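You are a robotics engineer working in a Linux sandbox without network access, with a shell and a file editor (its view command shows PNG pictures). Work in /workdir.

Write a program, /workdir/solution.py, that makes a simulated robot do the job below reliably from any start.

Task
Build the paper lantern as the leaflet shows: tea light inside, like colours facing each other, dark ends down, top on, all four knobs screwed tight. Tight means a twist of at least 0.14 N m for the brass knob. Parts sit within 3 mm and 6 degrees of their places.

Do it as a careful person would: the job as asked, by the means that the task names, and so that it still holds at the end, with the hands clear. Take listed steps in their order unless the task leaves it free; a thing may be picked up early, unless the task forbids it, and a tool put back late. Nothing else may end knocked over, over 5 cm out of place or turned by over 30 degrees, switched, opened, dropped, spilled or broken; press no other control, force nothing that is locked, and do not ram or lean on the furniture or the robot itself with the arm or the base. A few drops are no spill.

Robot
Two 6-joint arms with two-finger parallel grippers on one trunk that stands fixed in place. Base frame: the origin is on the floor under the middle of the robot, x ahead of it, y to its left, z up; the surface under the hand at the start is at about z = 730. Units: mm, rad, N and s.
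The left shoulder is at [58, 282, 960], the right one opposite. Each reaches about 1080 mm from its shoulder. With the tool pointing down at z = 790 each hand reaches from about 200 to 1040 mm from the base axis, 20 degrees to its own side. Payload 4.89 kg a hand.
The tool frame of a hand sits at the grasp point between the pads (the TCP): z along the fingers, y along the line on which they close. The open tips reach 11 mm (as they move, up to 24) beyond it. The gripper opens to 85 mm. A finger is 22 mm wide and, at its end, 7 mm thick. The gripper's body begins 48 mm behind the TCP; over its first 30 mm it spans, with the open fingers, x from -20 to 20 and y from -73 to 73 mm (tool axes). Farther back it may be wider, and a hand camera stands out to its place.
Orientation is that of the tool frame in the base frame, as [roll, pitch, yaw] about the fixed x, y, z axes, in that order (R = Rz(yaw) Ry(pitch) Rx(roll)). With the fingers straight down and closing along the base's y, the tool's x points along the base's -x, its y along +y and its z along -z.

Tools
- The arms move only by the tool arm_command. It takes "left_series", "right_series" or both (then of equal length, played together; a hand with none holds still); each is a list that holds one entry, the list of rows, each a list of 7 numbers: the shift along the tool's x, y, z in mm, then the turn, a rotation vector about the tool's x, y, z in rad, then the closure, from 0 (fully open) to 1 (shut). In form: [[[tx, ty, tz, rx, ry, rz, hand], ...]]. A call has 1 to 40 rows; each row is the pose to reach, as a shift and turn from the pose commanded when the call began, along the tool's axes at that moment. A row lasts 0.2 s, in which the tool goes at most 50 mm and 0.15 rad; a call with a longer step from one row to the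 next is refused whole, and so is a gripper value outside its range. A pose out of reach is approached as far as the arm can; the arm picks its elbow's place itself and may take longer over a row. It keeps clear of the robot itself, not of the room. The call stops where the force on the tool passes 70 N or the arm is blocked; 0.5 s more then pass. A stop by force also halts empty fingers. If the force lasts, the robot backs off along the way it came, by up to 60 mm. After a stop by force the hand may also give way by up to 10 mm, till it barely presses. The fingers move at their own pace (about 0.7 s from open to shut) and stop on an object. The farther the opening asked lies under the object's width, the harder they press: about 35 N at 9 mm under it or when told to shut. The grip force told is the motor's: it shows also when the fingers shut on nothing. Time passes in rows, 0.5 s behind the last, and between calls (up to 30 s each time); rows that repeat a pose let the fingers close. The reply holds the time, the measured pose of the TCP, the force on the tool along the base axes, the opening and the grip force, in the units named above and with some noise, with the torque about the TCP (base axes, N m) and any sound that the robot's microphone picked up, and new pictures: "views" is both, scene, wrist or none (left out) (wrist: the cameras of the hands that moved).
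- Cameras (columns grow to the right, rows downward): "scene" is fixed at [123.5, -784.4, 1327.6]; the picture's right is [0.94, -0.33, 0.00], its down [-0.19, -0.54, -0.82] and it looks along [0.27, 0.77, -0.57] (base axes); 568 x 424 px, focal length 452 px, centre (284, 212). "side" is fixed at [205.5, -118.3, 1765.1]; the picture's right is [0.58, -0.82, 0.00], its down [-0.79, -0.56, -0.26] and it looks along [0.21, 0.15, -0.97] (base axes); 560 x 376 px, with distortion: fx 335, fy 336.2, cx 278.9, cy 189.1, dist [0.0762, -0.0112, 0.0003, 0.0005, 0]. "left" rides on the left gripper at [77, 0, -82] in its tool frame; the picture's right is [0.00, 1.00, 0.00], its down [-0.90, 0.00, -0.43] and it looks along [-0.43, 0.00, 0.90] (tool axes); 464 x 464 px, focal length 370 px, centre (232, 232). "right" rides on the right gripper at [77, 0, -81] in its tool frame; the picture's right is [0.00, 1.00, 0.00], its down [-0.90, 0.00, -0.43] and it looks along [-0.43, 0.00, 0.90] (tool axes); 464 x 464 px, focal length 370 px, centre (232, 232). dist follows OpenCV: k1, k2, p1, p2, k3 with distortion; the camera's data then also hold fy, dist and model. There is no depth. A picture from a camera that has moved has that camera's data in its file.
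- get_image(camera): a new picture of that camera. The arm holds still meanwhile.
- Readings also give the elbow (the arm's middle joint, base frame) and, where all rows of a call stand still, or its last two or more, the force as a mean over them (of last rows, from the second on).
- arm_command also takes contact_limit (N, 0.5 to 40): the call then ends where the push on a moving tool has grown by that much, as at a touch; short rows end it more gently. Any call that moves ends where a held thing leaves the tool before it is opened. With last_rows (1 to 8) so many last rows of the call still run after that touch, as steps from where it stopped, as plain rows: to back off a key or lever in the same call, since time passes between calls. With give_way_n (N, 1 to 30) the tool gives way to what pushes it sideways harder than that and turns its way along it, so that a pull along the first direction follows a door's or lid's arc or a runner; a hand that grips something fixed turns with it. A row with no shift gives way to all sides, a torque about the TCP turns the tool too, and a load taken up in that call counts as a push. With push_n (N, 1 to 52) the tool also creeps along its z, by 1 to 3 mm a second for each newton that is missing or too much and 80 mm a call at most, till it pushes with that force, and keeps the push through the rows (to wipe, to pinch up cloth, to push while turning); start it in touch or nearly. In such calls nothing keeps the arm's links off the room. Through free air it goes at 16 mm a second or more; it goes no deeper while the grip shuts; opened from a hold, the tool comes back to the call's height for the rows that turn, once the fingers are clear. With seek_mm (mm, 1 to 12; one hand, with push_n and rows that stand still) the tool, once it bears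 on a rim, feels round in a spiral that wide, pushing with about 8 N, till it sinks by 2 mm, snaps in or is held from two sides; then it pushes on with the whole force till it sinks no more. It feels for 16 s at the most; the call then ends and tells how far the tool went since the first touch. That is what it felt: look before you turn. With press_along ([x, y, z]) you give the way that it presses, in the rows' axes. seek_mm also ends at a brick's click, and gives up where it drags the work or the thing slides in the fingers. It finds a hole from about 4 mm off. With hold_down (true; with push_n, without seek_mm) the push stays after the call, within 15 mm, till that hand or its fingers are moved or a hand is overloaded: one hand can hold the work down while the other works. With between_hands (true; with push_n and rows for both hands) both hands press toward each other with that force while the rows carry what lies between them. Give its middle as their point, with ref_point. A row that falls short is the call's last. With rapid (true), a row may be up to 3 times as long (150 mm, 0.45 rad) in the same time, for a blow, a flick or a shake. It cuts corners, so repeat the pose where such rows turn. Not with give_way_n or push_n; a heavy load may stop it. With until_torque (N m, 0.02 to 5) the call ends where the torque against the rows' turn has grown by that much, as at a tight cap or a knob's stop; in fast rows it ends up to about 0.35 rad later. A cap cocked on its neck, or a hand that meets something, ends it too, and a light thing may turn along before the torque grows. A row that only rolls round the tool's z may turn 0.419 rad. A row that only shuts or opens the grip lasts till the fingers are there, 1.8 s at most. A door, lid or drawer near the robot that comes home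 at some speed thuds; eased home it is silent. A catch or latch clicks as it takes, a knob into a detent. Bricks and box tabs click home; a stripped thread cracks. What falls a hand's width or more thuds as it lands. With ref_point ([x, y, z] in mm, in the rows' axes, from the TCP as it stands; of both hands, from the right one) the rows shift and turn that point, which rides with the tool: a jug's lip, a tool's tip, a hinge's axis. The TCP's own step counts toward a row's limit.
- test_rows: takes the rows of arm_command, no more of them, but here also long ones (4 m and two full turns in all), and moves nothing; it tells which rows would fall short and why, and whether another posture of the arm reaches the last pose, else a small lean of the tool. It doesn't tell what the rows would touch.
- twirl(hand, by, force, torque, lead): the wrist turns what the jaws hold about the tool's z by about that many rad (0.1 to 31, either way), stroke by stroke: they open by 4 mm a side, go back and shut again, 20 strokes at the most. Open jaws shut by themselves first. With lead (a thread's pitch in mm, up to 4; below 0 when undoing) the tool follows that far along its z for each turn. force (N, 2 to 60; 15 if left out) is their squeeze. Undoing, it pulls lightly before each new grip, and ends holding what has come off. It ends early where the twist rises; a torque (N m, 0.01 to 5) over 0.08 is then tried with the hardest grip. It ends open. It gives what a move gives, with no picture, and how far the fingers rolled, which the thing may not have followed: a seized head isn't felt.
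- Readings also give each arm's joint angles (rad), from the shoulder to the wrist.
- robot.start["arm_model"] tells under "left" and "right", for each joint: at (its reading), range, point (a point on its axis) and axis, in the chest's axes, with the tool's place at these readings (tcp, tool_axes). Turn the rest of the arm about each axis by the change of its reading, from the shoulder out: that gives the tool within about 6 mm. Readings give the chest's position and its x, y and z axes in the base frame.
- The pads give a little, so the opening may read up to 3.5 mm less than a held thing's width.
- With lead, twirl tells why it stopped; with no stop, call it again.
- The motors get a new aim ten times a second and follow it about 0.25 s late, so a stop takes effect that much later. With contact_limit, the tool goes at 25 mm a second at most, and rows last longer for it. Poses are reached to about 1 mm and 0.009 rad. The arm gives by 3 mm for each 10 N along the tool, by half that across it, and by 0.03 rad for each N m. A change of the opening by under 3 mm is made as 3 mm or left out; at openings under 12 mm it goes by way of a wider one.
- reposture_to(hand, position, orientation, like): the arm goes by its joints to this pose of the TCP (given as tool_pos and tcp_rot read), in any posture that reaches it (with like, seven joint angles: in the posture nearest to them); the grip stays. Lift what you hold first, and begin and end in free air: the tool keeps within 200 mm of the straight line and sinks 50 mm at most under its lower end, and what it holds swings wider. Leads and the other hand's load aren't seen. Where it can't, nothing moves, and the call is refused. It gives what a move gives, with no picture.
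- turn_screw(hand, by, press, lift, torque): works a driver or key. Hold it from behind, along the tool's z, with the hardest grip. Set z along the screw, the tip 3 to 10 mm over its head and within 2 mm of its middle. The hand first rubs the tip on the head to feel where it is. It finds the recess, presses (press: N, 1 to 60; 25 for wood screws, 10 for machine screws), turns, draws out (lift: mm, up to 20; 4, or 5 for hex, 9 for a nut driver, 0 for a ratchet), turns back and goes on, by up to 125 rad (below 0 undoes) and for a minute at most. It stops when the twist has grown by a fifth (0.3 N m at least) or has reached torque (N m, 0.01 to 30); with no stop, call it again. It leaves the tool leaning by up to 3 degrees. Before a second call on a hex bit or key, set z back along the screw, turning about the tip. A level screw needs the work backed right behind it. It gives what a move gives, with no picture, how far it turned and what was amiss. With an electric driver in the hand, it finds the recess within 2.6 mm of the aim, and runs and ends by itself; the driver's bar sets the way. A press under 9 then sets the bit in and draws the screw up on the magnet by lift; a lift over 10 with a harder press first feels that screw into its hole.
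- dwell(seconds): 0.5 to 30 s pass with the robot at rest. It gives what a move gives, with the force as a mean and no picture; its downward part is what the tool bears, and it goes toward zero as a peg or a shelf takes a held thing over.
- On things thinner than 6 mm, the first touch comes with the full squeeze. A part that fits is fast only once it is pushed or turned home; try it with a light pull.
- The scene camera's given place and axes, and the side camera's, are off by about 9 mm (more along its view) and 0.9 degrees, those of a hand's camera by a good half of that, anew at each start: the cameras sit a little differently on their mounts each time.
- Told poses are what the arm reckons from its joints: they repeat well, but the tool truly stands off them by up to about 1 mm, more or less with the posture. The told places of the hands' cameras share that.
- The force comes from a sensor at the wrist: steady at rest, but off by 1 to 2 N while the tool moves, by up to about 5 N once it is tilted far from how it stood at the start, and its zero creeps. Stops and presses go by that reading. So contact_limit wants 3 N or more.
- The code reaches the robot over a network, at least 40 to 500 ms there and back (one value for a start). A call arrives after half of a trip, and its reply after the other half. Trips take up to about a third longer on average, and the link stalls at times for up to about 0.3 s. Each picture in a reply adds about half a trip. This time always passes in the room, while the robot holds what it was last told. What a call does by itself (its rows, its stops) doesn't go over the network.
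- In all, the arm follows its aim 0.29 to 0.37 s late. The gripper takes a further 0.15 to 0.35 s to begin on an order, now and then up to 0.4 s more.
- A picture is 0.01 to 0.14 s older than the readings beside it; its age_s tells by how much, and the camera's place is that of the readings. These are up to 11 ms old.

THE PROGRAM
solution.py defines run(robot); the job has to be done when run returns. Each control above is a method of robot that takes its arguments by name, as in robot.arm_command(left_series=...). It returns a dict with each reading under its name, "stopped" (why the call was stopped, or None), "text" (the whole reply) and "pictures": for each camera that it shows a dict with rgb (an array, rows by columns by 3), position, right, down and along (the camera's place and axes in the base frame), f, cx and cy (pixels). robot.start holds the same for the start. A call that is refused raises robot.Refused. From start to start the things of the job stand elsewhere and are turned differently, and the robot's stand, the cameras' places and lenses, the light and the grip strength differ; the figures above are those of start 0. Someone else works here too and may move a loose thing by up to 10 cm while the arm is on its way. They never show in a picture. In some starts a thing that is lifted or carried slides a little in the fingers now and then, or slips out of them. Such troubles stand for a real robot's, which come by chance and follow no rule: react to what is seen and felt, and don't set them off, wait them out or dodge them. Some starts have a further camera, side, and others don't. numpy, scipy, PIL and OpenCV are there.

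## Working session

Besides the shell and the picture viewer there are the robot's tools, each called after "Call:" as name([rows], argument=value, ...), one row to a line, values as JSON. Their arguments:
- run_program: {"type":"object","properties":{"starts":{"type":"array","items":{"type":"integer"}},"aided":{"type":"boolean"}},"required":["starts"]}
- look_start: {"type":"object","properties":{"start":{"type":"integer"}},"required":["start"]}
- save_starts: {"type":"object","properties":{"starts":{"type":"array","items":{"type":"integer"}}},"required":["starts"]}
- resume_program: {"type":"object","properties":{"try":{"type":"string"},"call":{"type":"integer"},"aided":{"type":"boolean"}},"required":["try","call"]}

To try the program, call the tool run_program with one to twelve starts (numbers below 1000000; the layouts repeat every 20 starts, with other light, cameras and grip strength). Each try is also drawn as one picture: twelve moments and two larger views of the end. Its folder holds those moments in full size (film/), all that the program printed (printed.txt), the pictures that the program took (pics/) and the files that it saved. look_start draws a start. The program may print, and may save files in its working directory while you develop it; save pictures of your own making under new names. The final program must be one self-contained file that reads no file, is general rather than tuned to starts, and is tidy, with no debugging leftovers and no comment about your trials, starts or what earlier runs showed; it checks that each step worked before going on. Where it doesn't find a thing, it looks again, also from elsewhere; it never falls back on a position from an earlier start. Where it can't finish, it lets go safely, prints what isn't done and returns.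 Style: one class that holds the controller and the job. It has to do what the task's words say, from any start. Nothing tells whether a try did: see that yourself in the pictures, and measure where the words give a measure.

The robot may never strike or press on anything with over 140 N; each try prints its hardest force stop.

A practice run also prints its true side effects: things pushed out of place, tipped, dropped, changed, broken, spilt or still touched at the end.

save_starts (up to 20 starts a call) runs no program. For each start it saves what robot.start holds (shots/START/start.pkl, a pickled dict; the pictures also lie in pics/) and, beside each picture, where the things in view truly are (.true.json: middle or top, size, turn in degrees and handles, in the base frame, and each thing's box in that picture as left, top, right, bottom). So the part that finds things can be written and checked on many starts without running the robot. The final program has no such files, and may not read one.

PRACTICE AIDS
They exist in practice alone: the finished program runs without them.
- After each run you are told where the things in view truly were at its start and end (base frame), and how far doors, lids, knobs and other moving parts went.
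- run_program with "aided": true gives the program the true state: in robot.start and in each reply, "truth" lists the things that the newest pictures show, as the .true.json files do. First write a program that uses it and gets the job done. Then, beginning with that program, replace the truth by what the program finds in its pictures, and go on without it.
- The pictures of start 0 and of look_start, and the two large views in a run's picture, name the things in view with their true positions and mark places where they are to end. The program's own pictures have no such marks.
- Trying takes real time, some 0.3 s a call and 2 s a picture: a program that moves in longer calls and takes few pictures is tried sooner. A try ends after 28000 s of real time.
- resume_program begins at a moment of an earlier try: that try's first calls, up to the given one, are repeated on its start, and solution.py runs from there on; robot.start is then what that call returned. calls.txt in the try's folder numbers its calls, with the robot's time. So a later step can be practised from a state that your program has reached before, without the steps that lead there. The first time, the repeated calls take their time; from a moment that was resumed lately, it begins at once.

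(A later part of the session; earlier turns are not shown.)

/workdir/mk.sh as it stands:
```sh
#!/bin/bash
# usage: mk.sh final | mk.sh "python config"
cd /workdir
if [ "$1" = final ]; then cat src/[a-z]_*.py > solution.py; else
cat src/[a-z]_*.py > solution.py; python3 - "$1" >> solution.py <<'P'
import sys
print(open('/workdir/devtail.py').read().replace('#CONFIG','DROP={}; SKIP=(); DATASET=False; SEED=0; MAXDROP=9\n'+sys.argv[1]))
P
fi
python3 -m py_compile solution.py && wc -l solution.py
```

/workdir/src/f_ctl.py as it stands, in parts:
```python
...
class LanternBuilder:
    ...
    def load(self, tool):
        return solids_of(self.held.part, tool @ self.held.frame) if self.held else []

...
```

```bash
cd /workdir && cat devtail.py dev.py x0.py x2.py lg.sh h5.py
```

```text
import pickle as _pk, traceback as _tb, time as _time, zlib as _zl
np.set_printoptions(precision=2, suppress=True, linewidth=200)
_log = open('log.txt', 'w')
def L(*a):
    print(*a, file=_log); _log.flush()
#CONFIG
class Proxy:
    """forces drops at a chosen path length of a carry (practice only)"""
    def __init__(self, robot): self.r=robot; self.left=None; self.rng=np.random.default_rng(_zl.crc32(np.asarray(robot.start['pictures']['left']['rgb']).tobytes())+SEED)
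    def __getattr__(self, n): return getattr(self.r, n)
    def arm_command(self, **k):
        key=[x for x in k if x.endswith('_series')][0]; rows=k[key][0]
        if self.left is not None and self.dev.held and self.dev.held.part in self.parts:
            p=np.vstack([np.zeros(3),np.array(rows)[:,:3]]); d=np.cumsum(length(np.diff(p,axis=0)))
            if d[-1]>self.left and self.dev.height_ok():
                i=int(np.searchsorted(d,self.left)); self.left=None; op=1-(self.dev.held.part.width+14)/85
                rows=[list(r) for r in rows[:i+2]]
                for r in rows[max(i-2,0):]: r[6]=op
                k[key]=[rows]; self.r.arm_command(**k)
                self.r.arm_command(**{key:[[[0,0,0,0,0,0,op]]*2]})
                r=dict(self.r.arm_command(**{key:[[[0,0,0,0,0,0,1]]*3]})); r['stopped']='forced: left the tool'; return r
            self.left-=d[-1]
        return self.r.arm_command(**k)
class Dev(LanternBuilder):
    n_shot = 0; drops={}; truth=None
    def __init__(self, robot):
        p=Proxy(robot); p.dev=self; super().__init__(p)
    def height_ok(self): return 'slide_home' not in self.where()
    def where(self):
        n=[f.name for f in _tb.extract_stack()[:-2] if f.name in vars(LanternBuilder) and f.name not in ('build','persist','carry_out','drive','feel','fetch','enter')]
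        return '/'.join(dict.fromkeys(n))
    def shoot(self):
        hand=self.arm.hand
        r = self.robot.get_image(camera=hand); picture = r["pictures"][hand]
        self.truth = r.get('truth')
        _pk.dump(dict(pic=picture, tool=self.tool(), opening=self.opening(), mount=self.arm.mount, hand=hand, tag=self.where(), truth=self.truth, lost=self.lost,
                      things=[(t.part.name,t.frame,t.colour) for t in self.things], built=[(p.name,f) for p,f in self.built], step=getattr(self,'step_name',None),
                      lantern=self.lantern, nbuilt=len(self.built), table=self.arm.table, held=self.held and (self.held.part.name, self.held.frame)), open(f's{self.n_shot:03d}.pkl','wb'))
        L(f'  shot {self.n_shot} {self.where()} t={self.reply["t"]}', self.tool()[:3,3].round(), f'{hand_yaw(self.tool()):.2f}')
        self.n_shot += 1
        return make_shot(picture, self.tool(), self.opening(), self.arm.mount)
    def drive(self, *g, **k):
        try: return super().drive(*g, **k)
        finally:
            r=self.reply; h=self.arm.hand
            if r['stopped'] or r.get('heard') or 'out of reach' in r['text']:
                L(f'    stop {self.where()} t={r["t"]}', self.tool()[:3,3], 'goal', g[-1][:3,3].round(1), 'F', r[h+'_contact_force'], 'w', self.opening(), 'touch' if 'changed by' in (r['stopped'] or '') else (r['stopped'] or 'REACH?')[:90], r.get('heard') or '')
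    def all_truth(self):
        tr={}
        for cam in ('scene','side',self.arm.hand):
            try:
                for x in self.robot.get_image(camera=cam).get('truth') or []: tr[(x['name'],tuple(x['centre']))]=x
            except Exception as e: pass
        return list(tr.values())
    def carry_out(self, step):
        L('STEP', step.part.name, step.colour, 't', self.reply['t'], 'cpu', round(_time.process_time())); self.step_name=(step.part.name,step.colour)
        p=self.robot; p.left=None; name=step.part.name
        if not step.begun and p.rng.random()<DROP.get(name,0) and self.drops.get(name,0)<MAXDROP:
            p.parts=[step.part]; p.left=p.rng.uniform(*{'tea light':(40,480),'post':(50,400),'panel':(60,430),'top':(40,380),'knob':(40,600)}[name]); L('  force drop at',round(p.left))
        try: return super().carry_out(step)
        except Trouble as t:
            L('TROUBLE', t)
            if 'slipped' in str(t):
                self.drops[name]=self.drops.get(name,0)+1
                at=self.tool()[:3,3]; ph='/'.join(dict.fromkeys(f.name for f in _tb.extract_tb(t.__traceback__) if f.name not in ('carry_out','drive','feel')))
                self.robot.dwell(seconds=1)
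                mine=[x for x in self.all_truth() if name in x['name'] and 'holder' not in x['name'] and (x['tilt']>2 or name in ('tea light','top'))]
                L('DROP', name, ph, 'tool', at.round(), 'base', self.lantern[:2,3].round(), [(x['centre'],x['tilt'],x['yaw']) for x in mine])
                if DATASET:
                    self.back_off(); self.look_around(np.array((*at[:2],self.arm.table+20)),380,4)
                    return
            raise
    def sight_load(self, shot):
        before=self.held.frame
        super().sight_load(shot); d=inverse(before)@self.held.frame
        tr=''
        if self.truth:
            P=self.held.part; hh={'tea light':18,'top':23}.get(P.name,P.height/2); c=apply(shot.tool@before,(0,0,hh))
            t=min(self.truth,key=lambda t:length(np.array(t['centre'])-c))
            tr=('TRUE', ((shot.tool@before)[:3,:3].T@(np.array(t['centre'])-c-(0,0,730-self.arm.table))).round(1), 'tilt', t['tilt'])
        L('    load', self.held.part.name[-5:], d[:3,3].round(1), (1000*turn_of(d)).round(), *tr)
    def sight_lantern(self, shot):
        before=self.lantern; r = super().sight_lantern(shot); d=inverse(before)@self.lantern
        L('    lantern', r, d[:2,3], round(1000*yaw_of(d),1), f'sup {support(shot, assembly(self.built), self.lantern, self.load(shot.tool)):.2f}'); return r
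    def pick(self, thing, g):
        L('    pick', thing.frame[:3,3].round(1), 'axis', thing.frame[:3,2], 'tool', g.tool[:3,3].round(1), g.tool[:3,2], f'yaw {hand_yaw(g.tool):.2f} lean {g.lean:.2f} room {g.room:.1f} bite {g.bite:.1f}', g.direct); super().pick(thing, g)
    def release(self):
        if self.held and 'slide_home' in self.where(): L(f'    home foot {(self.tool()@self.held.frame)[2,3]-self.arm.table:.1f}')
        super().release()
    def screw_tight(self):
        z=self.tool()[2,3]; super().screw_tight(); L(f'    screwed from {z:.1f} to {self.tool()[2,3]-45:.1f}', 't', self.reply['t'])
    def sight_seat(self, step):
        global fit
        _fit=fit; out=[]
        def f(*a, **k):
            r=_fit(*a,**k)
            if getattr(a[1],'name','')==step.part.name: out.append(f'{r.frame[2,3]-self.seat_of(step)[2,3]:.1f}:{r.support:.2f}')
            return r
        fit=f
        try: h=super().sight_seat(step); L('    seat', h if h is None else round(h,1), *out[:6]); return h
        finally: fit=_fit
_examine=examine
def examine(shots, part, frame, screens=()):
    r=_examine(shots, part, frame, screens); L('    examine', (r.frame[:3,3]-frame[:3,3]).round(1), f'sup {r.support:.2f}', [round(float(support(s,part,r.frame,screens)),2) for s in shots]); return r
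_leaflet=leaflet
def leaflet(): return [s for s in _leaflet() if s.part.name not in SKIP]
def run(robot):
    Dev(robot).build()
import pickle, glob, cv2, numpy as np, sys, time
from scipy.spatial.transform import Rotation
def load_src(*names):
    g={}
    exec('\n'.join(open(f).read() for f in sorted(glob.glob('/workdir/src/[a-e]_*.py'))), g)
    return g
G=load_src(); globals().update({k:v for k,v in G.items() if not k.startswith('__')})
np.set_printoptions(precision=3, suppress=True, linewidth=170)
def tool_of(r,h):
    T=np.eye(4); T[:3,:3]=Rotation.from_euler('xyz',r[h+'_tcp_rot']).as_matrix(); T[:3,3]=r[h+'_tool_pos']; return T
def old_shot(path,h='right',fix=np.eye(4)):
    r,pic=pickle.load(open(path,'rb'))
    return make_shot(pic,tool_of(r,h),r[h+'_grip_width'],fix)
def draw(shot, items, sc=2, crop=None):
    im=cv2.resize(np.clip(shot.rgb,0,255).astype(np.uint8)[:,:,::-1],None,fx=sc,fy=sc,interpolation=cv2.INTER_CUBIC)
    allp=[]
    for it in items:
        part,frame=it[:2]; screens=it[2] if len(it)>2 else ()
        m=match_edges(shot,part,frame,1.5,screens)
        if not len(m.weight): continue
        px=project(shot,apply(frame,m.points)); allp.append(px)
        for p,w,o in zip(px,m.weight,m.offset):
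            cv2.circle(im,tuple(int(v) for v in ((p+0.5)*sc-0.5)*16),12,(0,255,0) if w>0.3 and abs(o)<0.9 else (0,0,255),-1,cv2.LINE_AA,4)
    if crop and allp:
        c=(np.vstack(allp).min(0)+np.vstack(allp).max(0))/2*sc
        im=cv2.getRectSubPix(im,(crop,crop),tuple(map(float,np.round(c)+0.5)))
    return im
def sheet(ims,cols,path='/workdir/v/a.png'):
    H=max(i.shape[0] for i in ims);W=max(i.shape[1] for i in ims)
    ims=[cv2.copyMakeBorder(i,0,H-i.shape[0],0,W-i.shape[1],0) for i in ims]
    while len(ims)%cols: ims.append(ims[0]*0)
    cv2.imwrite(path,np.vstack([np.hstack(ims[i:i+cols]) for i in range(0,len(ims),cols)]))
def ortho(shot,frame,half,res):
    g=np.arange(-half,half,res)+res/2
    P=np.stack([*np.meshgrid(g,-g),np.zeros((len(g),len(g)))],-1)
    return cv2.remap(shot.rgb,project(shot,apply(frame,P)).astype(np.float32),None,cv2.INTER_CUBIC).clip(0,255).astype(np.uint8)[:,:,::-1].copy()
def load_shot(f):
    k=pickle.load(open(f,'rb'))
    mount=k['mount'] if 'mount' in k else inverse(k['tool'])@camera_pose(k['pic'])@k['fix']
    s=make_shot(k['pic'],k['tool'],k['opening'],mount); s.meta=k; s.name=f; return s
def load_run(d): return [load_shot(f) for f in sorted(glob.glob(d+'/s[0-9]*.pkl'))]
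def builder_from(shot):
    """An offline controller in the state that a dev shot recorded."""
    exec(open('/workdir/src/f_ctl.py').read(), G)
    for f in sorted(glob.glob('/workdir/src/[g-z]_*.py')): exec(open(f).read(), G)
    B=G['LanternBuilder']; b=B.__new__(B); k=shot.meta
    P={p.name:p for p in (BASE,LIGHT,POST,PANEL,TOP,KNOB,HOLDER,RACK)}
    b.arm=Record(hand=k['hand'],aim=k['tool'],closure=0,table=k['table'],mount=k['mount'])
    b.lantern=k['lantern']; b.built=[(P[n],f) for n,f in k['built']]
    b.things=[loose(P[n],f,c) for n,f,c in k['things']]; b.held=None; b.lost=k.get('lost')
    b.can_reach=lambda goal: True
    return b
def flat_truth(b, near):
    t=[x for x in b.robot.get_image(camera='scene').get('truth') or [] if 'paper panel' in x['name']]
    t=min(t,key=lambda x:length(np.array(x['centre'])-near))
    return t
def restored(robot, pkl):
    k=_pk.load(open(pkl,'rb')); b=Dev.__new__(Dev); p=Proxy.__new__(Proxy); p.r=robot; p.left=None; p.dev=b; b.robot=p
    b.reply=robot.dwell(seconds=0.5)
    P={p.name:p for p in (BASE,LIGHT,POST,PANEL,TOP,KNOB,HOLDER,RACK)}
    b.arm=Record(hand=k['hand'],closure=0,table=k['table'],mount=k['mount']); b.arm.aim=b.tool(); b.arms={k['hand']:b.arm}
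    b.lantern=k['lantern']; b.built=[(P[n],f) for n,f in k['built']]
    b.things=[loose(P[n],f,c) for n,f,c in k['things']]; b.held=None; b.lost=k.get('lost')
    return b
def run(robot):
    b=restored(robot,'/workdir/runs/022_start1/s012.pkl')
    def rackwall():
        r=[x for x in robot.get_image(camera='scene')['truth'] if 'panel holder' in x['name']][0]
        return upright(*r['centre'][:2],b.arm.table,np.radians(r['yaw']))@shift(-65,0,0)@spin(z=np.pi), r['centre']
    for side,feed,top in ((1,0.2,14),(1,0.2,20),(1,0.15,10)):
        wall0,rc=rackwall(); near=apply(wall0,(80,0,0))
        t=flat_truth(b,near); c=t['centre']; along=apply(inverse(wall0),c)[1]; wall=wall0@shift(0,along,0)
        u0=apply(inverse(wall),c)[0]+52; L('start',feed,c,t['tilt'],t['yaw'],round(u0,1),'rack',rc)
        w=40; b.arm.closure=1-w/85
        # B is the finger on the tool's side*y; the tool's +x faces the wall at yaw 0
        def rot(yaw,roll): return spin(z=-side*yaw)@spin(x=-side*roll)@spin(y=np.pi)
        cornerA=shift(-11,side*(w/2+4.5),-tip_depth(w))
        def edgeB(s): return shift(-11,-side*w/2,s-tip_depth(w))
        def A(u,z,roll=0): return wall@shift(u,-side*w/2,z)@rot(0.07,roll)@cornerA
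        def show(tag):
            t=flat_truth(b,near); L(tag,t['centre'],t['tilt'],t['yaw'],b.reply['left_contact_force'],'A',(inverse(wall)@b.tool()@inverse(cornerA))[:3,3],'B',(inverse(wall)@b.tool()@inverse(edgeB(0)))[:3,3]); return t
        b.travel(A(u0+8,12)); b.feel(A(u0+8,-4),3); z0=(inverse(wall)@b.tool()@inverse(cornerA))[2,3]; L('z0',z0)
        b.drive(A(u0+2,z0),step=2,rest=2)
        b.drive(A(102.5,z0),step=2,rest=1); show('at')
        path=[]
        for h in np.arange(2,104*np.sin(np.radians(top)),2.0):
            path.append(A(np.sqrt(104**2-h*h)-1.5-feed*h,z0+h,min(h/60,0.33)))
        b.drive(*path,rest=2); t=show('lifted')
        if t['tilt']<89:
            s=14; p=(inverse(wall)@b.arm.aim@inverse(edgeB(s)))[:3,3]; slid=1.5+feed*h
            def B(u,z,yaw,roll,s=s,v=p[1]): return wall@shift(u,v,z)@rot(yaw,roll)@edgeB(s)
            u1=np.sqrt(104**2-h*h)-slid
            b.drive(B(u1,h,-0.07,0.33),step=2,rest=2); show('swapped')
            def arc(th): return 104*np.cos(th)-slid-1, 104*np.sin(th)
            b.drive(*[B(*arc(th),-0.07,0.45) for th in np.arange(np.radians(top)+0.05,0.8,0.05)],rest=2); show('45')
            b.drive(*[B(*arc(0.8+0.15*k),k*np.pi/2,0.6,v=p[1]*(1-k)) for k in np.arange(0,1.01,0.1)],rest=2); show('turned')
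            panel=wall@shift(1-slid,0,0)@spin(y=0.45)@spin(z=-side*np.pi/2)
            tool=panel@shift(z=94)@spin(y=np.pi)
            b.drive(tool@shift(0,-side*(w/2-1.15),-16),step=4,rest=2); show('flush')
            b.drive(tool@shift(0,-side*(w/2-1.15),0),step=4,rest=2); show('deep')
            b.arm.closure=1-14/85; b.drive(tool@shift(0,-side*3,0),step=3,rest=2); show('narrow')
            b.grip(0); show('closed'); L('w',b.opening(), 'expect', apply(b.tool(),(0,0,42)))
            b.drive(shift(z=20)@b.arm.aim,step=5,rest=2); show('up')
            b.drive(wall@shift(20,0,-19)@inverse(wall)@b.arm.aim,step=5,rest=2)
            b.grip(70); b.drive(b.arm.aim@shift(z=-60),rest=3)
        b.drive(shift(z=40)@b.arm.aim)
#!/bin/bash
# usage: lg.sh run from_pattern n
sed 's/  */ /g; s/\[ /[/g; s/\. *\]/]/g; s/\. / /g' runs/$1/log.txt | grep -v calibrate | awk -v pat="$2" '$0~pat{p=1} p' | head -${3:-40} | cut -c1-${4:-190}
from dev import *
import sys
ims=[]
for d in sorted(glob.glob(sys.argv[1])):
    prev=None;k0=0
    for f in sorted(glob.glob(d+'/s[0-9]*.pkl')):
        k=pickle.load(open(f,'rb'))
        if k['tag']=='look_around' and k['step'][0]==sys.argv[2]:
            k0+=1
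            if k0%4==1:
                im=np.asarray(k['pic']['rgb'])[:,:,::-1].copy()
                im=cv2.resize(im,(330,330),interpolation=cv2.INTER_AREA)
                cv2.putText(im,d[-7:]+' '+f[-7:-4],(5,15),0,0.5,(255,255,255),1); ims.append(im)
print(len(ims)); sheet(ims,6)
```

```bash
cd /workdir && ./mk.sh final && python3 h5.py 'runs/021*' panel && grep -h "DROP panel" runs/021*/log.txt | sed 's/  */ /g' | cut -c1-220
```

```text
1439 solution.py
20
DROP panel enter/line_up/travel tool [397. 27. 991.] base [368. -23.] [([475.0, 47.0, 746.0], 83, 29.0)]
DROP panel enter/line_up/travel tool [336. 68. 991.] base [369. -23.] [([475.0, 47.0, 746.0], 84, 29.0), ([347.0, 73.0, 779.0], 21, -8.0)]
DROP panel enter/line_up/travel tool [452. 180. 949.] base [369. -23.] [([475.0, 47.0, 746.0], 84, 29.0), ([347.0, 73.0, 779.0], 21, -8.0), ([510.0, 184.0, 750.0], 112, -88.0)]
DROP panel enter/line_up/travel tool [474. 197. 991.] base [436. -3.] [([495.0, 224.0, 809.0], 31, -91.0)]
DROP panel enter/line_up/travel tool [370. 123. 990.] base [435. -2.] [([299.0, 61.0, 731.0], 90, 124.0), ([495.0, 224.0, 809.0], 31, -91.0)]
DROP panel enter/line_up/travel tool [466. 121. 991.] base [428. -4.] [([507.0, 111.0, 742.0], 83, -150.0)]
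DROP panel enter/line_up/travel tool [376. 270. 990.] base [428. -4.] [([374.0, 261.0, 803.0], 15, -98.0), ([507.0, 111.0, 742.0], 83, -150.0)]
DROP panel enter/line_up/travel tool [414. 68. 992.] base [428. -4.] [([374.0, 261.0, 803.0], 15, -98.0), ([465.0, 106.0, 744.0], 81, -137.0), ([507.0, 111.0, 742.0], 80, -150.0)]
DROP panel enter/line_up/travel tool [545. -79. 990.] base [470. -65.] [([606.0, -176.0, 731.0], 90, -2.0)]
DROP panel enter/line_up/travel tool [462. 104. 990.] base [469. -64.] [([467.0, 159.0, 800.0], 11, -106.0), ([606.0, -176.0, 731.0], 90, -2.0)]
DROP panel enter/line_up/travel tool [566. 115. 992.] base [519. -44.] [([584.0, 182.0, 812.0], 29, -89.0)]
DROP panel enter/line_up/travel tool [487. 27. 991.] base [519. -44.] [([487.0, 51.0, 755.0], 63, 33.0), ([584.0, 182.0, 812.0], 30, -89.0)]
DROP panel enter/line_up/travel tool [452. -33. 991.] base [519. -44.] [([404.0, 78.0, 737.0], 90, -30.0), ([488.0, 51.0, 755.0], 62, 35.0), ([584.0, 182.0, 811.0], 30, -89.0)]
DROP panel enter/line_up/travel tool [420. 121. 991.] base [384. -64.] [([441.0, 120.0, 809.0], 31, -114.0)]
DROP panel enter/line_up/travel tool [312. -16. 990.] base [383. -64.] [([273.0, 24.0, 742.0], 102, 66.0), ([441.0, 120.0, 809.0], 31, -114.0)]
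DROP panel enter/enter_grooves/lower tool [565. 22. 961.] base [519. 0.] []
DROP panel enter/line_up/travel tool [487. 101. 990.] base [519. 0.] [([528.0, 122.0, 761.0], 55, 18.0)]
DROP panel enter/line_up/travel tool [482. 131. 991.] base [433. 33.] [([440.0, 131.0, 764.0], 58, 164.0)]
DROP panel enter/line_up/travel tool [445. 109. 990.] base [433. 33.] [([439.0, 132.0, 763.0], 62, 161.0), ([462.0, 131.0, 769.0], 55, 170.0)]
DROP panel enter/line_up/travel tool [366. 256. 991.] base [433. 33.] [([392.0, 251.0, 812.0], 30, -99.0), ([439.0, 132.0, 763.0], 62, 160.0), ([462.0, 131.0, 769.0], 55, 170.0)]
```

View /workdir/v/a.png

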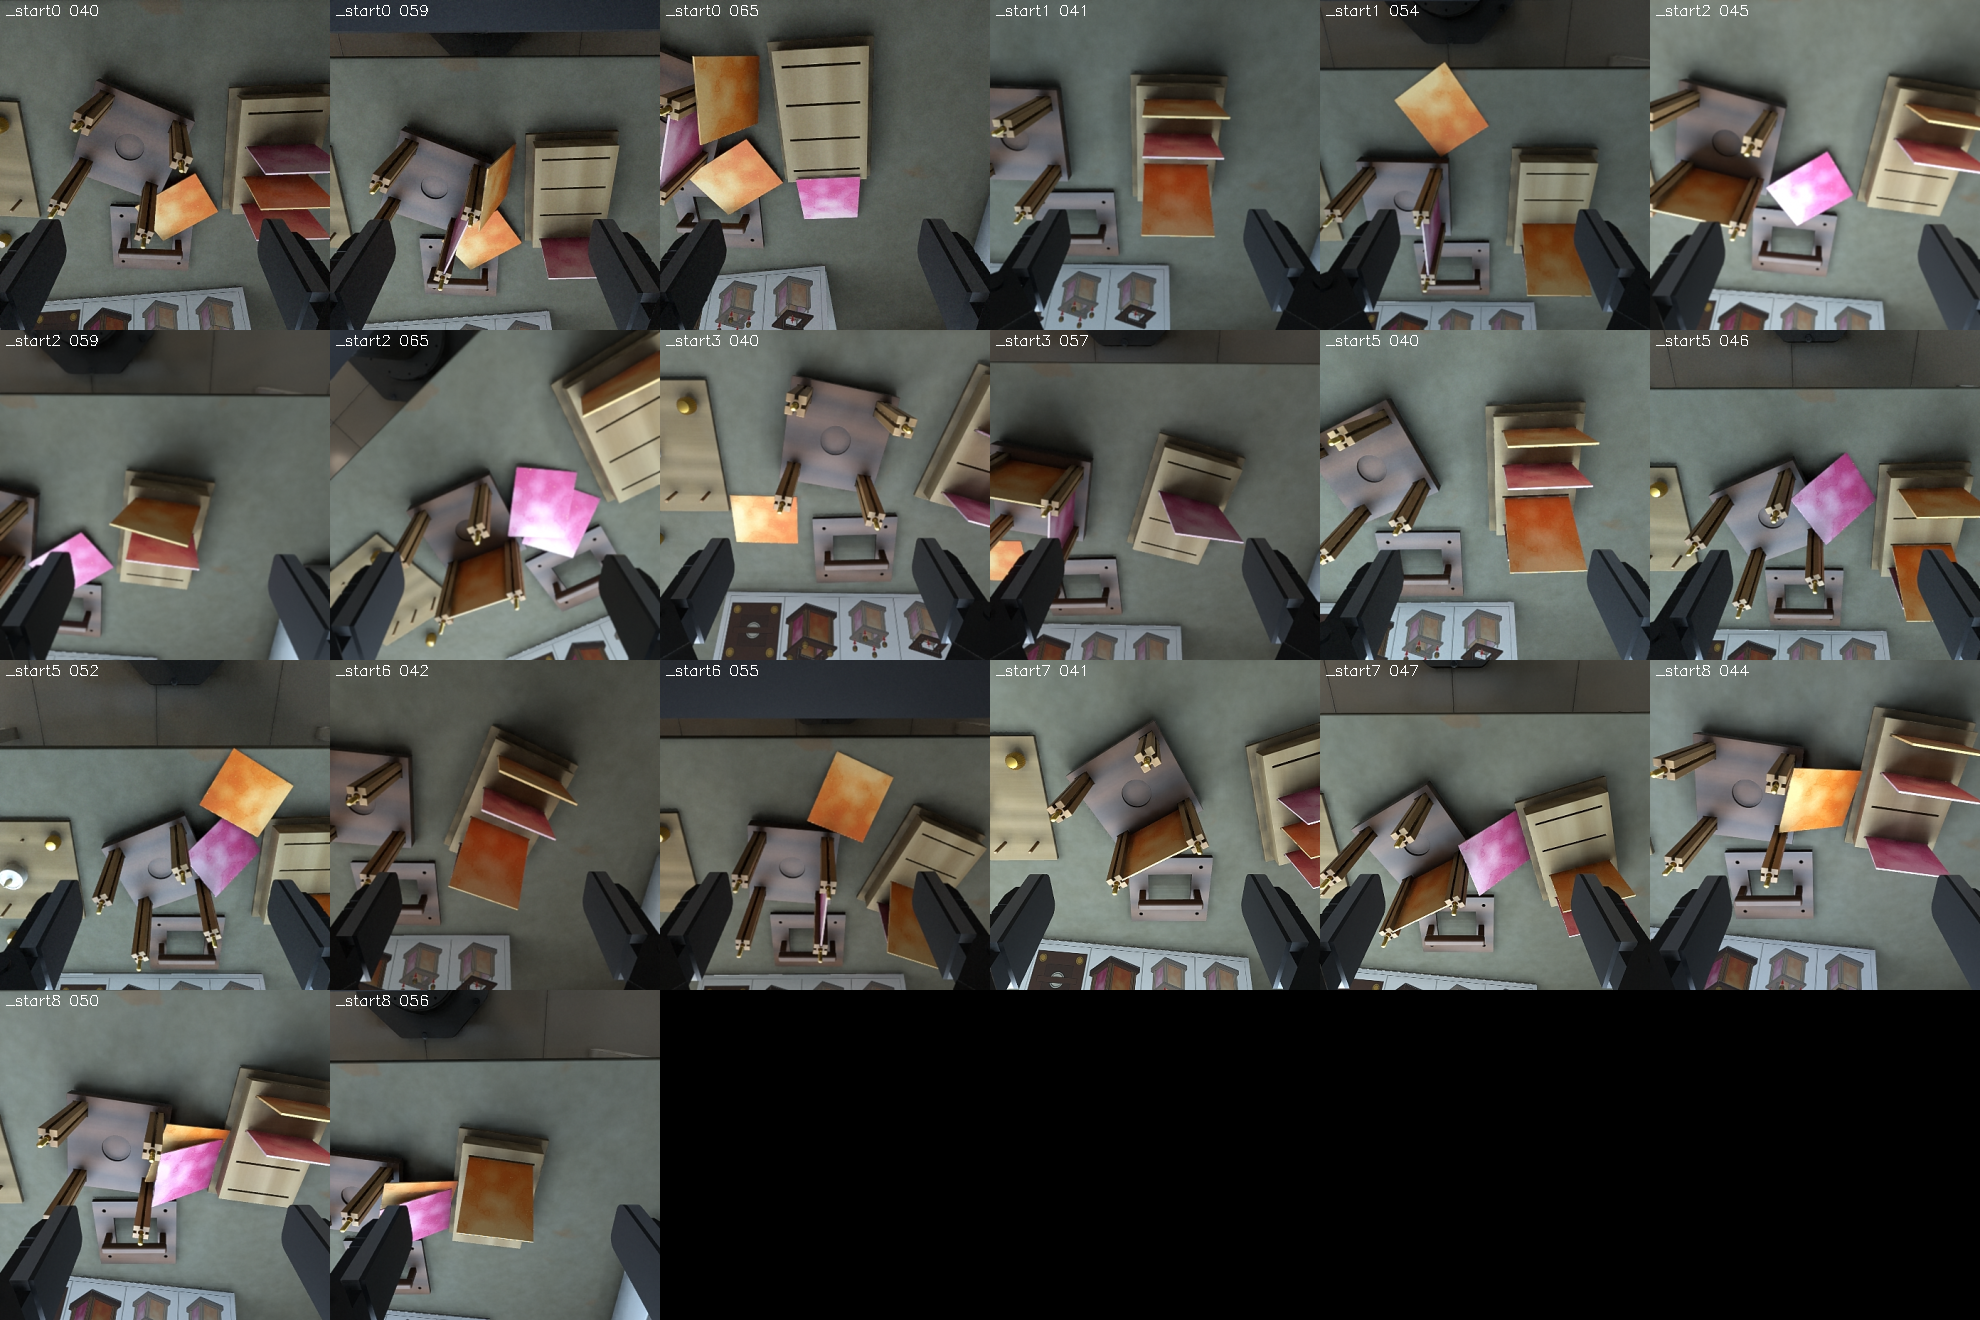

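```bash
cd /workdir && sed -i 's/for side,feed,top in .*/for side,feed,top in ((-1,0.2,20),(-1,0.2,20),(-1,0.2,20)):/' x2.py && ./mk.sh "" && cat x0.py x2.py >> solution.py
```

```text
1550 solution.py
```

Call:
resume_program(try="022_start1", call=76, aided=true)

```text
start 1: the program crashed; ended at 222 s after 43 calls; force stops 0; side effects: none; picture: runs/032_start1/film.png
truly, at the start (base frame, mm): lantern base middle [435.0, -3.0, 802.0], turned -92.0 degrees; battery tea light middle [431.0, -233.0, 756.0], turned -89.0 degrees; grooved post middle [495.0, -157.0, 793.0], turned -89.0 degrees; grooved post middle [496.0, -207.0, 793.0], turned -89.0 degrees; grooved post middle [496.0, -257.0, 793.0], turned -89.0 degrees; grooved post middle [497.0, -307.0, 793.0], turned -89.0 degrees; orange paper panel middle [379.0, 227.0, 790.0], turned -91.0 degrees; pink paper panel middle [424.0, 226.0, 790.0], turned -91.0 degrees; orange paper panel middle [469.0, 225.0, 790.0], turned -91.0 degrees; pink paper panel middle [514.0, 224.0, 790.0], turned -91.0 degrees; lantern top middle [602.0, 61.0, 753.0], turned -90.0 degrees; brass knob middle [368.0, -159.0, 749.0], turned -89.0 degrees; brass knob middle [389.0, -396.0, 741.0], turned -53.0 degrees; brass knob middle [298.0, -231.0, 741.0], turned 128.0 degrees; brass knob middle [491.0, -396.0, 741.0], turned 92.0 degrees; lantern leaflet middle [790.0, 11.0, 863.0], turned -91.0 degrees
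truly, at the end (base frame, mm): lantern base middle [435.0, -3.0, 802.0], turned -92.0 degrees; battery tea light middle [431.0, -233.0, 756.0], turned -89.0 degrees; grooved post middle [495.0, -157.0, 793.0], turned -89.0 degrees; grooved post middle [496.0, -207.0, 793.0], turned -89.0 degrees; grooved post middle [496.0, -257.0, 793.0], turned -89.0 degrees; grooved post middle [497.0, -307.0, 793.0], turned -89.0 degrees; orange paper panel middle [377.0, 208.0, 790.0], turned -91.0 degrees; pink paper panel middle [422.0, 207.0, 790.0], turned -90.0 degrees; orange paper panel middle [471.0, 339.0, 731.0], turned 180.0 degrees; pink paper panel middle [512.0, 207.0, 790.0], turned -90.0 degrees; lantern top middle [602.0, 61.0, 753.0], turned -90.0 degrees; brass knob middle [368.0, -159.0, 749.0], turned -89.0 degrees; brass knob middle [389.0, -396.0, 741.0], turned -53.0 degrees; brass knob middle [298.0, -231.0, 741.0], turned 128.0 degrees; brass knob middle [491.0, -396.0, 741.0], turned 92.0 degrees; panel holder middle [444.0, 207.0, 748.0], turned -90.0 degrees
Traceback (most recent call last):
  File "solution.py", line 1580, in run
    b.travel(A(u0+8,12)); b.feel(A(u0+8,-4),3); z0=(inverse(wall)@b.tool()@inverse(cornerA))[2,3]; L('z0',z0)
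    ~~~~~~~~^^^^^^^^^^^^
  File "solution.py", line 857, in travel
    raise Trouble("the arm was stopped on its way")
<run_path>.Trouble: the arm was stopped on its way
```

```bash
cd /workdir && ./lg.sh 032_start1 start 40 260; tail -3 runs/032_start1/calls.txt | cut -c1-600; grep -n "out of reach" -r runs/031_start1/*.txt | head -3 | cut -c1-500; ls runs/032_start1
```

```text
start 0.2 [471.0, 364.0, 731.0] 90 -179.0 126.4 rack [447.0, 225.0, 748.0]
 stop t=158.0 [476.4 436.4 752] goal [475.9 436.6 747.6] F [0.2, 0.1, 0.8] w 39.9 touch 
z0 0.26282723842434663
at [472.0, 342.0, 731.0] 90 -178.0 [0.1, 1.7, 0.4] A [103.51 19.98 0.59] B [106.63 -24.41 0.62]
lifted [472.0, 339.0, 731.0] 90 -179.0 [0.1, -0.9, 0.0] A [90.15 20.31 33.93] B [92.91 -21.7 19.52]
start 0.2 [472.0, 339.0, 731.0] 90 -179.0 105.0 rack [446.0, 221.0, 748.0]
 stop t=177.3 [475.6 411.7 752.2] goal [475.7 411.7 747.6] F [0.2, 0.0, 0.6] w 39.9 touch 
z0 0.6553042363369919
at [471.0, 336.0, 731.0] 90 -179.0 [-0.5, 1.0, -0.3] A [102.39 20.18 0.63] B [105.36 -24.23 0.7 ]
lifted [471.0, 327.0, 747.0] 72 -179.0 [-0.3, 0.5, 0.3] A [90.16 19.5 35] B [93.04 -22.58 20.8 ]
swapped [471.0, 326.0, 745.0] 75 -180.0 [-0.1, 0.6, 0.6] A [93.41 19.88 34.77] B [90.72 -22.21 20.58]
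45 [471.0, 310.0, 766.0] 47 180.0 [-0.5, -1.3, -0.1] A [66.41 19.08 81.53] B [63.5 -20.88 62.15]
turned [470.0, 304.0, 772.0] 37 180.0 [0.4, 1.0, 1.7] A [6.62 -0.46 98.13] B [43.34 -0.28 72.98]
flush [470.0, 298.0, 776.0] 29 179.0 [0.5, 1.2, 1.1] A [-7.81 -11.41 98.22] B [32.11 -11.33 78.56]
deep [470.0, 298.0, 776.0] 29 179.0 [1.1, 1.0, 1.4] A [-15.16 -10.71 83.43] B [24.9 -10.73 64.05]
narrow [470.0, 299.0, 775.0] 30 179.0 [0.5, 0.3, 1.7] A [-1.11 -10.31 76.86] B [39.06 -10.23 57.72]
closed [471.0, 297.0, 777.0] 26 180.0 [0.4, 0.0, 5.0] A [-0.81 -10.62 77.69] B [39.19 -10.66 58.19]
w 2.0 expect [471.68 298.6 778.55]
up [470.0, 298.0, 796.0] 26 180.0 [0.7, 0.7, 1.0] A [-0.72 -10.66 96.54] B [39.42 -10.58 77.32]
start 0.2 [471.0, 339.0, 731.0] 90 180.0 119.0 rack [444.0, 207.0, 748.0]
 stop travel t=221.8 [471.8 367.3 910.5] goal [474.7 411.7 763.6] F [0.9, 0.8, 1.1] w 39.9 REACH? 
117 219.0 s get_image
118 219.4 s get_image
119 221.8 s arm_command
calls.txt
film
film.png
log.txt
pics
printed.txt
solution.py
```

```bash
cd /workdir && ./lg.sh 021_start0 "STEP knob" 44 170; python3 - <<'E'
import pickle
s=pickle.load(open('/workdir/shots/0/start.pkl','rb'))
for j in s['arm_model']['right']['joints'] if 'joints' in s['arm_model']['right'] else [s['arm_model']['right']]: print(j)
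E
```

```text
STEP knob None t 677.4 cpu 54
 force drop at 226
 shot 75 locate/look t=681.5 [371 -197 947] 0.00
 shot 76 close_in/look_around t=685.8 [349 -198 802] 0.01
 shot 77 close_in/look_around t=691.7 [331 -208 802] -2.10
 shot 78 close_in/look_around t=699.0 [334 -194 802] -0.70
 shot 79 close_in t=704.9 [337 -197 811] 0.53
 examine [-0 0.1 0.2] sup 0.72 [0.72, 0.64, 0.79, 0.87]
 pick [337.1 -197 737.8] axis [0 0 1] tool [337.1 -197 765.8] [0 0 -1] yaw 0.52 lean 0.00 room 15.0 bite 9.0 True
 stop line_up/travel t=723.9 [398 -275.1 902.8] goal [458 -6 936.9] F [-0.1, -0.2, -0.6] w 0.0 forced: left the tool 
TROUBLE the knob slipped out of the fingers
DROP knob enter/line_up/travel tool [398 -275 903] base [369 -23] [([510.0, -207.0, 740.0], 86, -157.0)]
 shot 80 look_around t=730.2 [311 -275 1010] -0.00
 shot 81 look_around t=736.1 [442 -200 1011] -2.10
 shot 82 look_around t=743.3 [276 -172 973] -0.70
 shot 83 look_around t=750.9 [518 -480 1058] 2.10
STEP knob None t 750.9 cpu 56
 force drop at 431
 shot 84 locate/look t=757.2 [578 -252 948] 0.00
 shot 85 close_in/look_around t=761.4 [560 -250 794] 0.00
 shot 86 close_in/look_around t=767.1 [552 -244 835] -2.10
 shot 87 close_in/look_around t=772.9 [546 -247 796] -0.71
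 shot 88 close_in t=777.5 [548 -249 802] -0.00
 examine [-0 0.1 0.1] sup 0.74 [0.81, 0.78, 0.79, 0.77]
 pick [547.7 -249.1 729.8] axis [0 0 1] tool [547.7 -249.1 757.8] [0 0 -1] yaw -0.00 lean 0.00 room 15.0 bite 9.1 True
 stop line_up/travel t=797.6 [408.9 -186.9 935.8] goal [419.1 -98.2 937] F [-0.3, -0.3, 0.1] w 0.0 forced: left the tool 
TROUBLE the knob slipped out of the fingers
DROP knob enter/line_up/travel tool [409 -187 936] base [369 -23] [([510.0, -207.0, 740.0], 86, -157.0), ([409.0, -237.0, 748.0], 86, 21.0)]
 shot 89 look_around t=803.7 [322 -187 1011] -0.00
 shot 90 look_around t=809.6 [452 -113 1011] -2.10
 shot 91 look_around t=816.6 [286 -84 974] -0.70
 shot 92 look_around t=821.2 [287 -289 974] 0.70
STEP knob None t 821.2 cpu 58
 shot 93 locate/look t=825.5 [542 -207 948] -0.00
 shot 94 close_in/look_around t=829.6 [521 -207 795] -0.00
 shot 95 close_in/look_around t=835.4 [502 -217 794] -2.10
 shot 96 close_in/look_around t=842.5 [506 -204 796] -0.70
TROUBLE there is no way to take the knob
STEP knob None t 848.0 cpu 59
 shot 97 sight_seat/look t=852.2 [352 39 944] -0.40
 shot 98 sight_seat/look t=856.8 [349 51 944] 0.90
 lantern True [-0.97 -0.84] -3.1 sup 0.79
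 seat None 0.8:0.29 3.3:0.20 6.8:0.24 12.6:0.22 16.1:0.22 19.5:0.20
 shot 99 locate/look t=861.3 [443 -236 948] 0.00
{'at': [0.08709, -0.07034, 0.0, 1.80258, 1.73049, 1.57027, 0.08692], 'range': [[-2.96706, 2.96706], [-1.65806, 1.95477], [0.0, 0.0], [0.03491, 2.86234], [-1.15192, 4.76475], [-2.96706, 2.96706], [-3.05433, 3.05433]], 'point': [[60.0, -420.0, 0.0], [48.0, -282.5, 0.0], [48.0, -282.5, 0.0], [29.6, -415.6, 423.9], [415.1, -382.0, 360.9], [404.0, -255.5, 360.9], [503.5, -246.7, 260.7]], 'axis': [[0.0, 0.0, 1.0], [-0.0869, 0.9962, 0.0], [0.0, 0.0, 0.0], [-0.0869, 0.9962, 0.0], [0.0869, -0.9962, 0.0], [-0.9962, -0.0869, 0.0018], [-0.0019, 0.0003, -1.0]], 'slides': [False, False, False, False, False, False, False], 'tcp': [503.2, -246.7, 118.7], 'tool_axes': [[-1.0, -0.0002, 0.0019], [-0.0002, 1.0, 0.0003], [-0.0019, 0.0003, -1.0]]}
```

```bash
cd /workdir && ./lg.sh 021_start0 "shot 99 " 60 150 | grep -v "look_around\|sight_seat\|lantern\|seat"; python3 - <<'E'
import json,glob
import numpy as np
for s in range(20):
    ks={}
    for f in glob.glob(f'/workdir/shots/{s}/**/*.true.json',recursive=True):
        d=json.load(open(f)); d=d if isinstance(d,list) else d.get('things',d)
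        for t in d:
            if 'knob' in t['name']: c=t.get('centre') or t.get('middle'); ks[tuple(np.round(c))]=round(np.hypot(c[0]-60,c[1]+420))
    print(s,[(int(k[0]),int(k[1]),v) for k,v in ks.items() if v<340])
E
```

```text
 shot 99 locate/look t=861.3 [443 -236 948] 0.00
 shot 103 close_in t=886.0 [408 -236 811] 1.04
 examine [0 -0 0.1] sup 0.60 [0.57, 0.61, 0.77, 0.61]
 pick [405.9 -225.8 748.1] axis [0.22 -0.97 0.04] tool [408.3 -236.2 765.6] [0 -0 -1] yaw 1.04 lean 0.00 room 12.0 bite 8.9 False
 stop set_down t=908.6 [396.6 -315.5 765.8] goal [396.4 -315.3 760.9] F [0.4, 0.6, 0.7] w 23.7 touch 
 shot 104 locate/look t=918.3 [542 -208 948] -0.01
TROUBLE there is no way to take the knob
STEP knob None t 941.0 cpu 63
 shot 110 locate/look t=954.3 [546 -218 948] 0.00
TROUBLE there is no way to take the knob
STEP knob None t 976.1 cpu 64
 shot 116 locate/look t=989.4 [546 -217 947] 0.00
TROUBLE there is no way to take the knob
STEP knob None t 1011.6 cpu 65
 shot 122 locate/look t=1024.9 [546 -218 948] -0.00
TROUBLE there is no way to take the knob
STEP knob None t 1047.0 cpu 67
 shot 128 locate/look t=1060.2 [546 -217 948] 0.00
TROUBLE there is no way to take the knob
STEP knob None t 1082.3 cpu 69
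 shot 134 locate/look t=1095.6 [546 -218 948] -0.01
0 [(239, -392, 181), (225, -326, 190)]
1 [(389, -396, 330), (298, -231, 304)]
2 [(304, -273, 285), (357, -383, 299)]
3 [(352, -455, 294)]
4 []
5 [(387, -383, 329)]
6 [(325, -255, 312), (250, -387, 193)]
7 []
8 [(298, -242, 297), (280, -344, 233)]
9 [(287, -215, 306)]
10 [(348, -295, 314)]
11 [(265, -236, 275)]
12 []
13 []
14 []
15 [(281, -166, 337), (278, -313, 243)]
16 []
17 [(297, -227, 306), (351, -269, 328)]
18 [(295, -264, 282)]
19 []
```

```bash
cd /workdir && ./mk.sh "DROP={'tea light':1,'post':0.5,'top':1}; SKIP=('panel','knob'); DATASET=True; SEED=3"
```

```text
1550 solution.py
```

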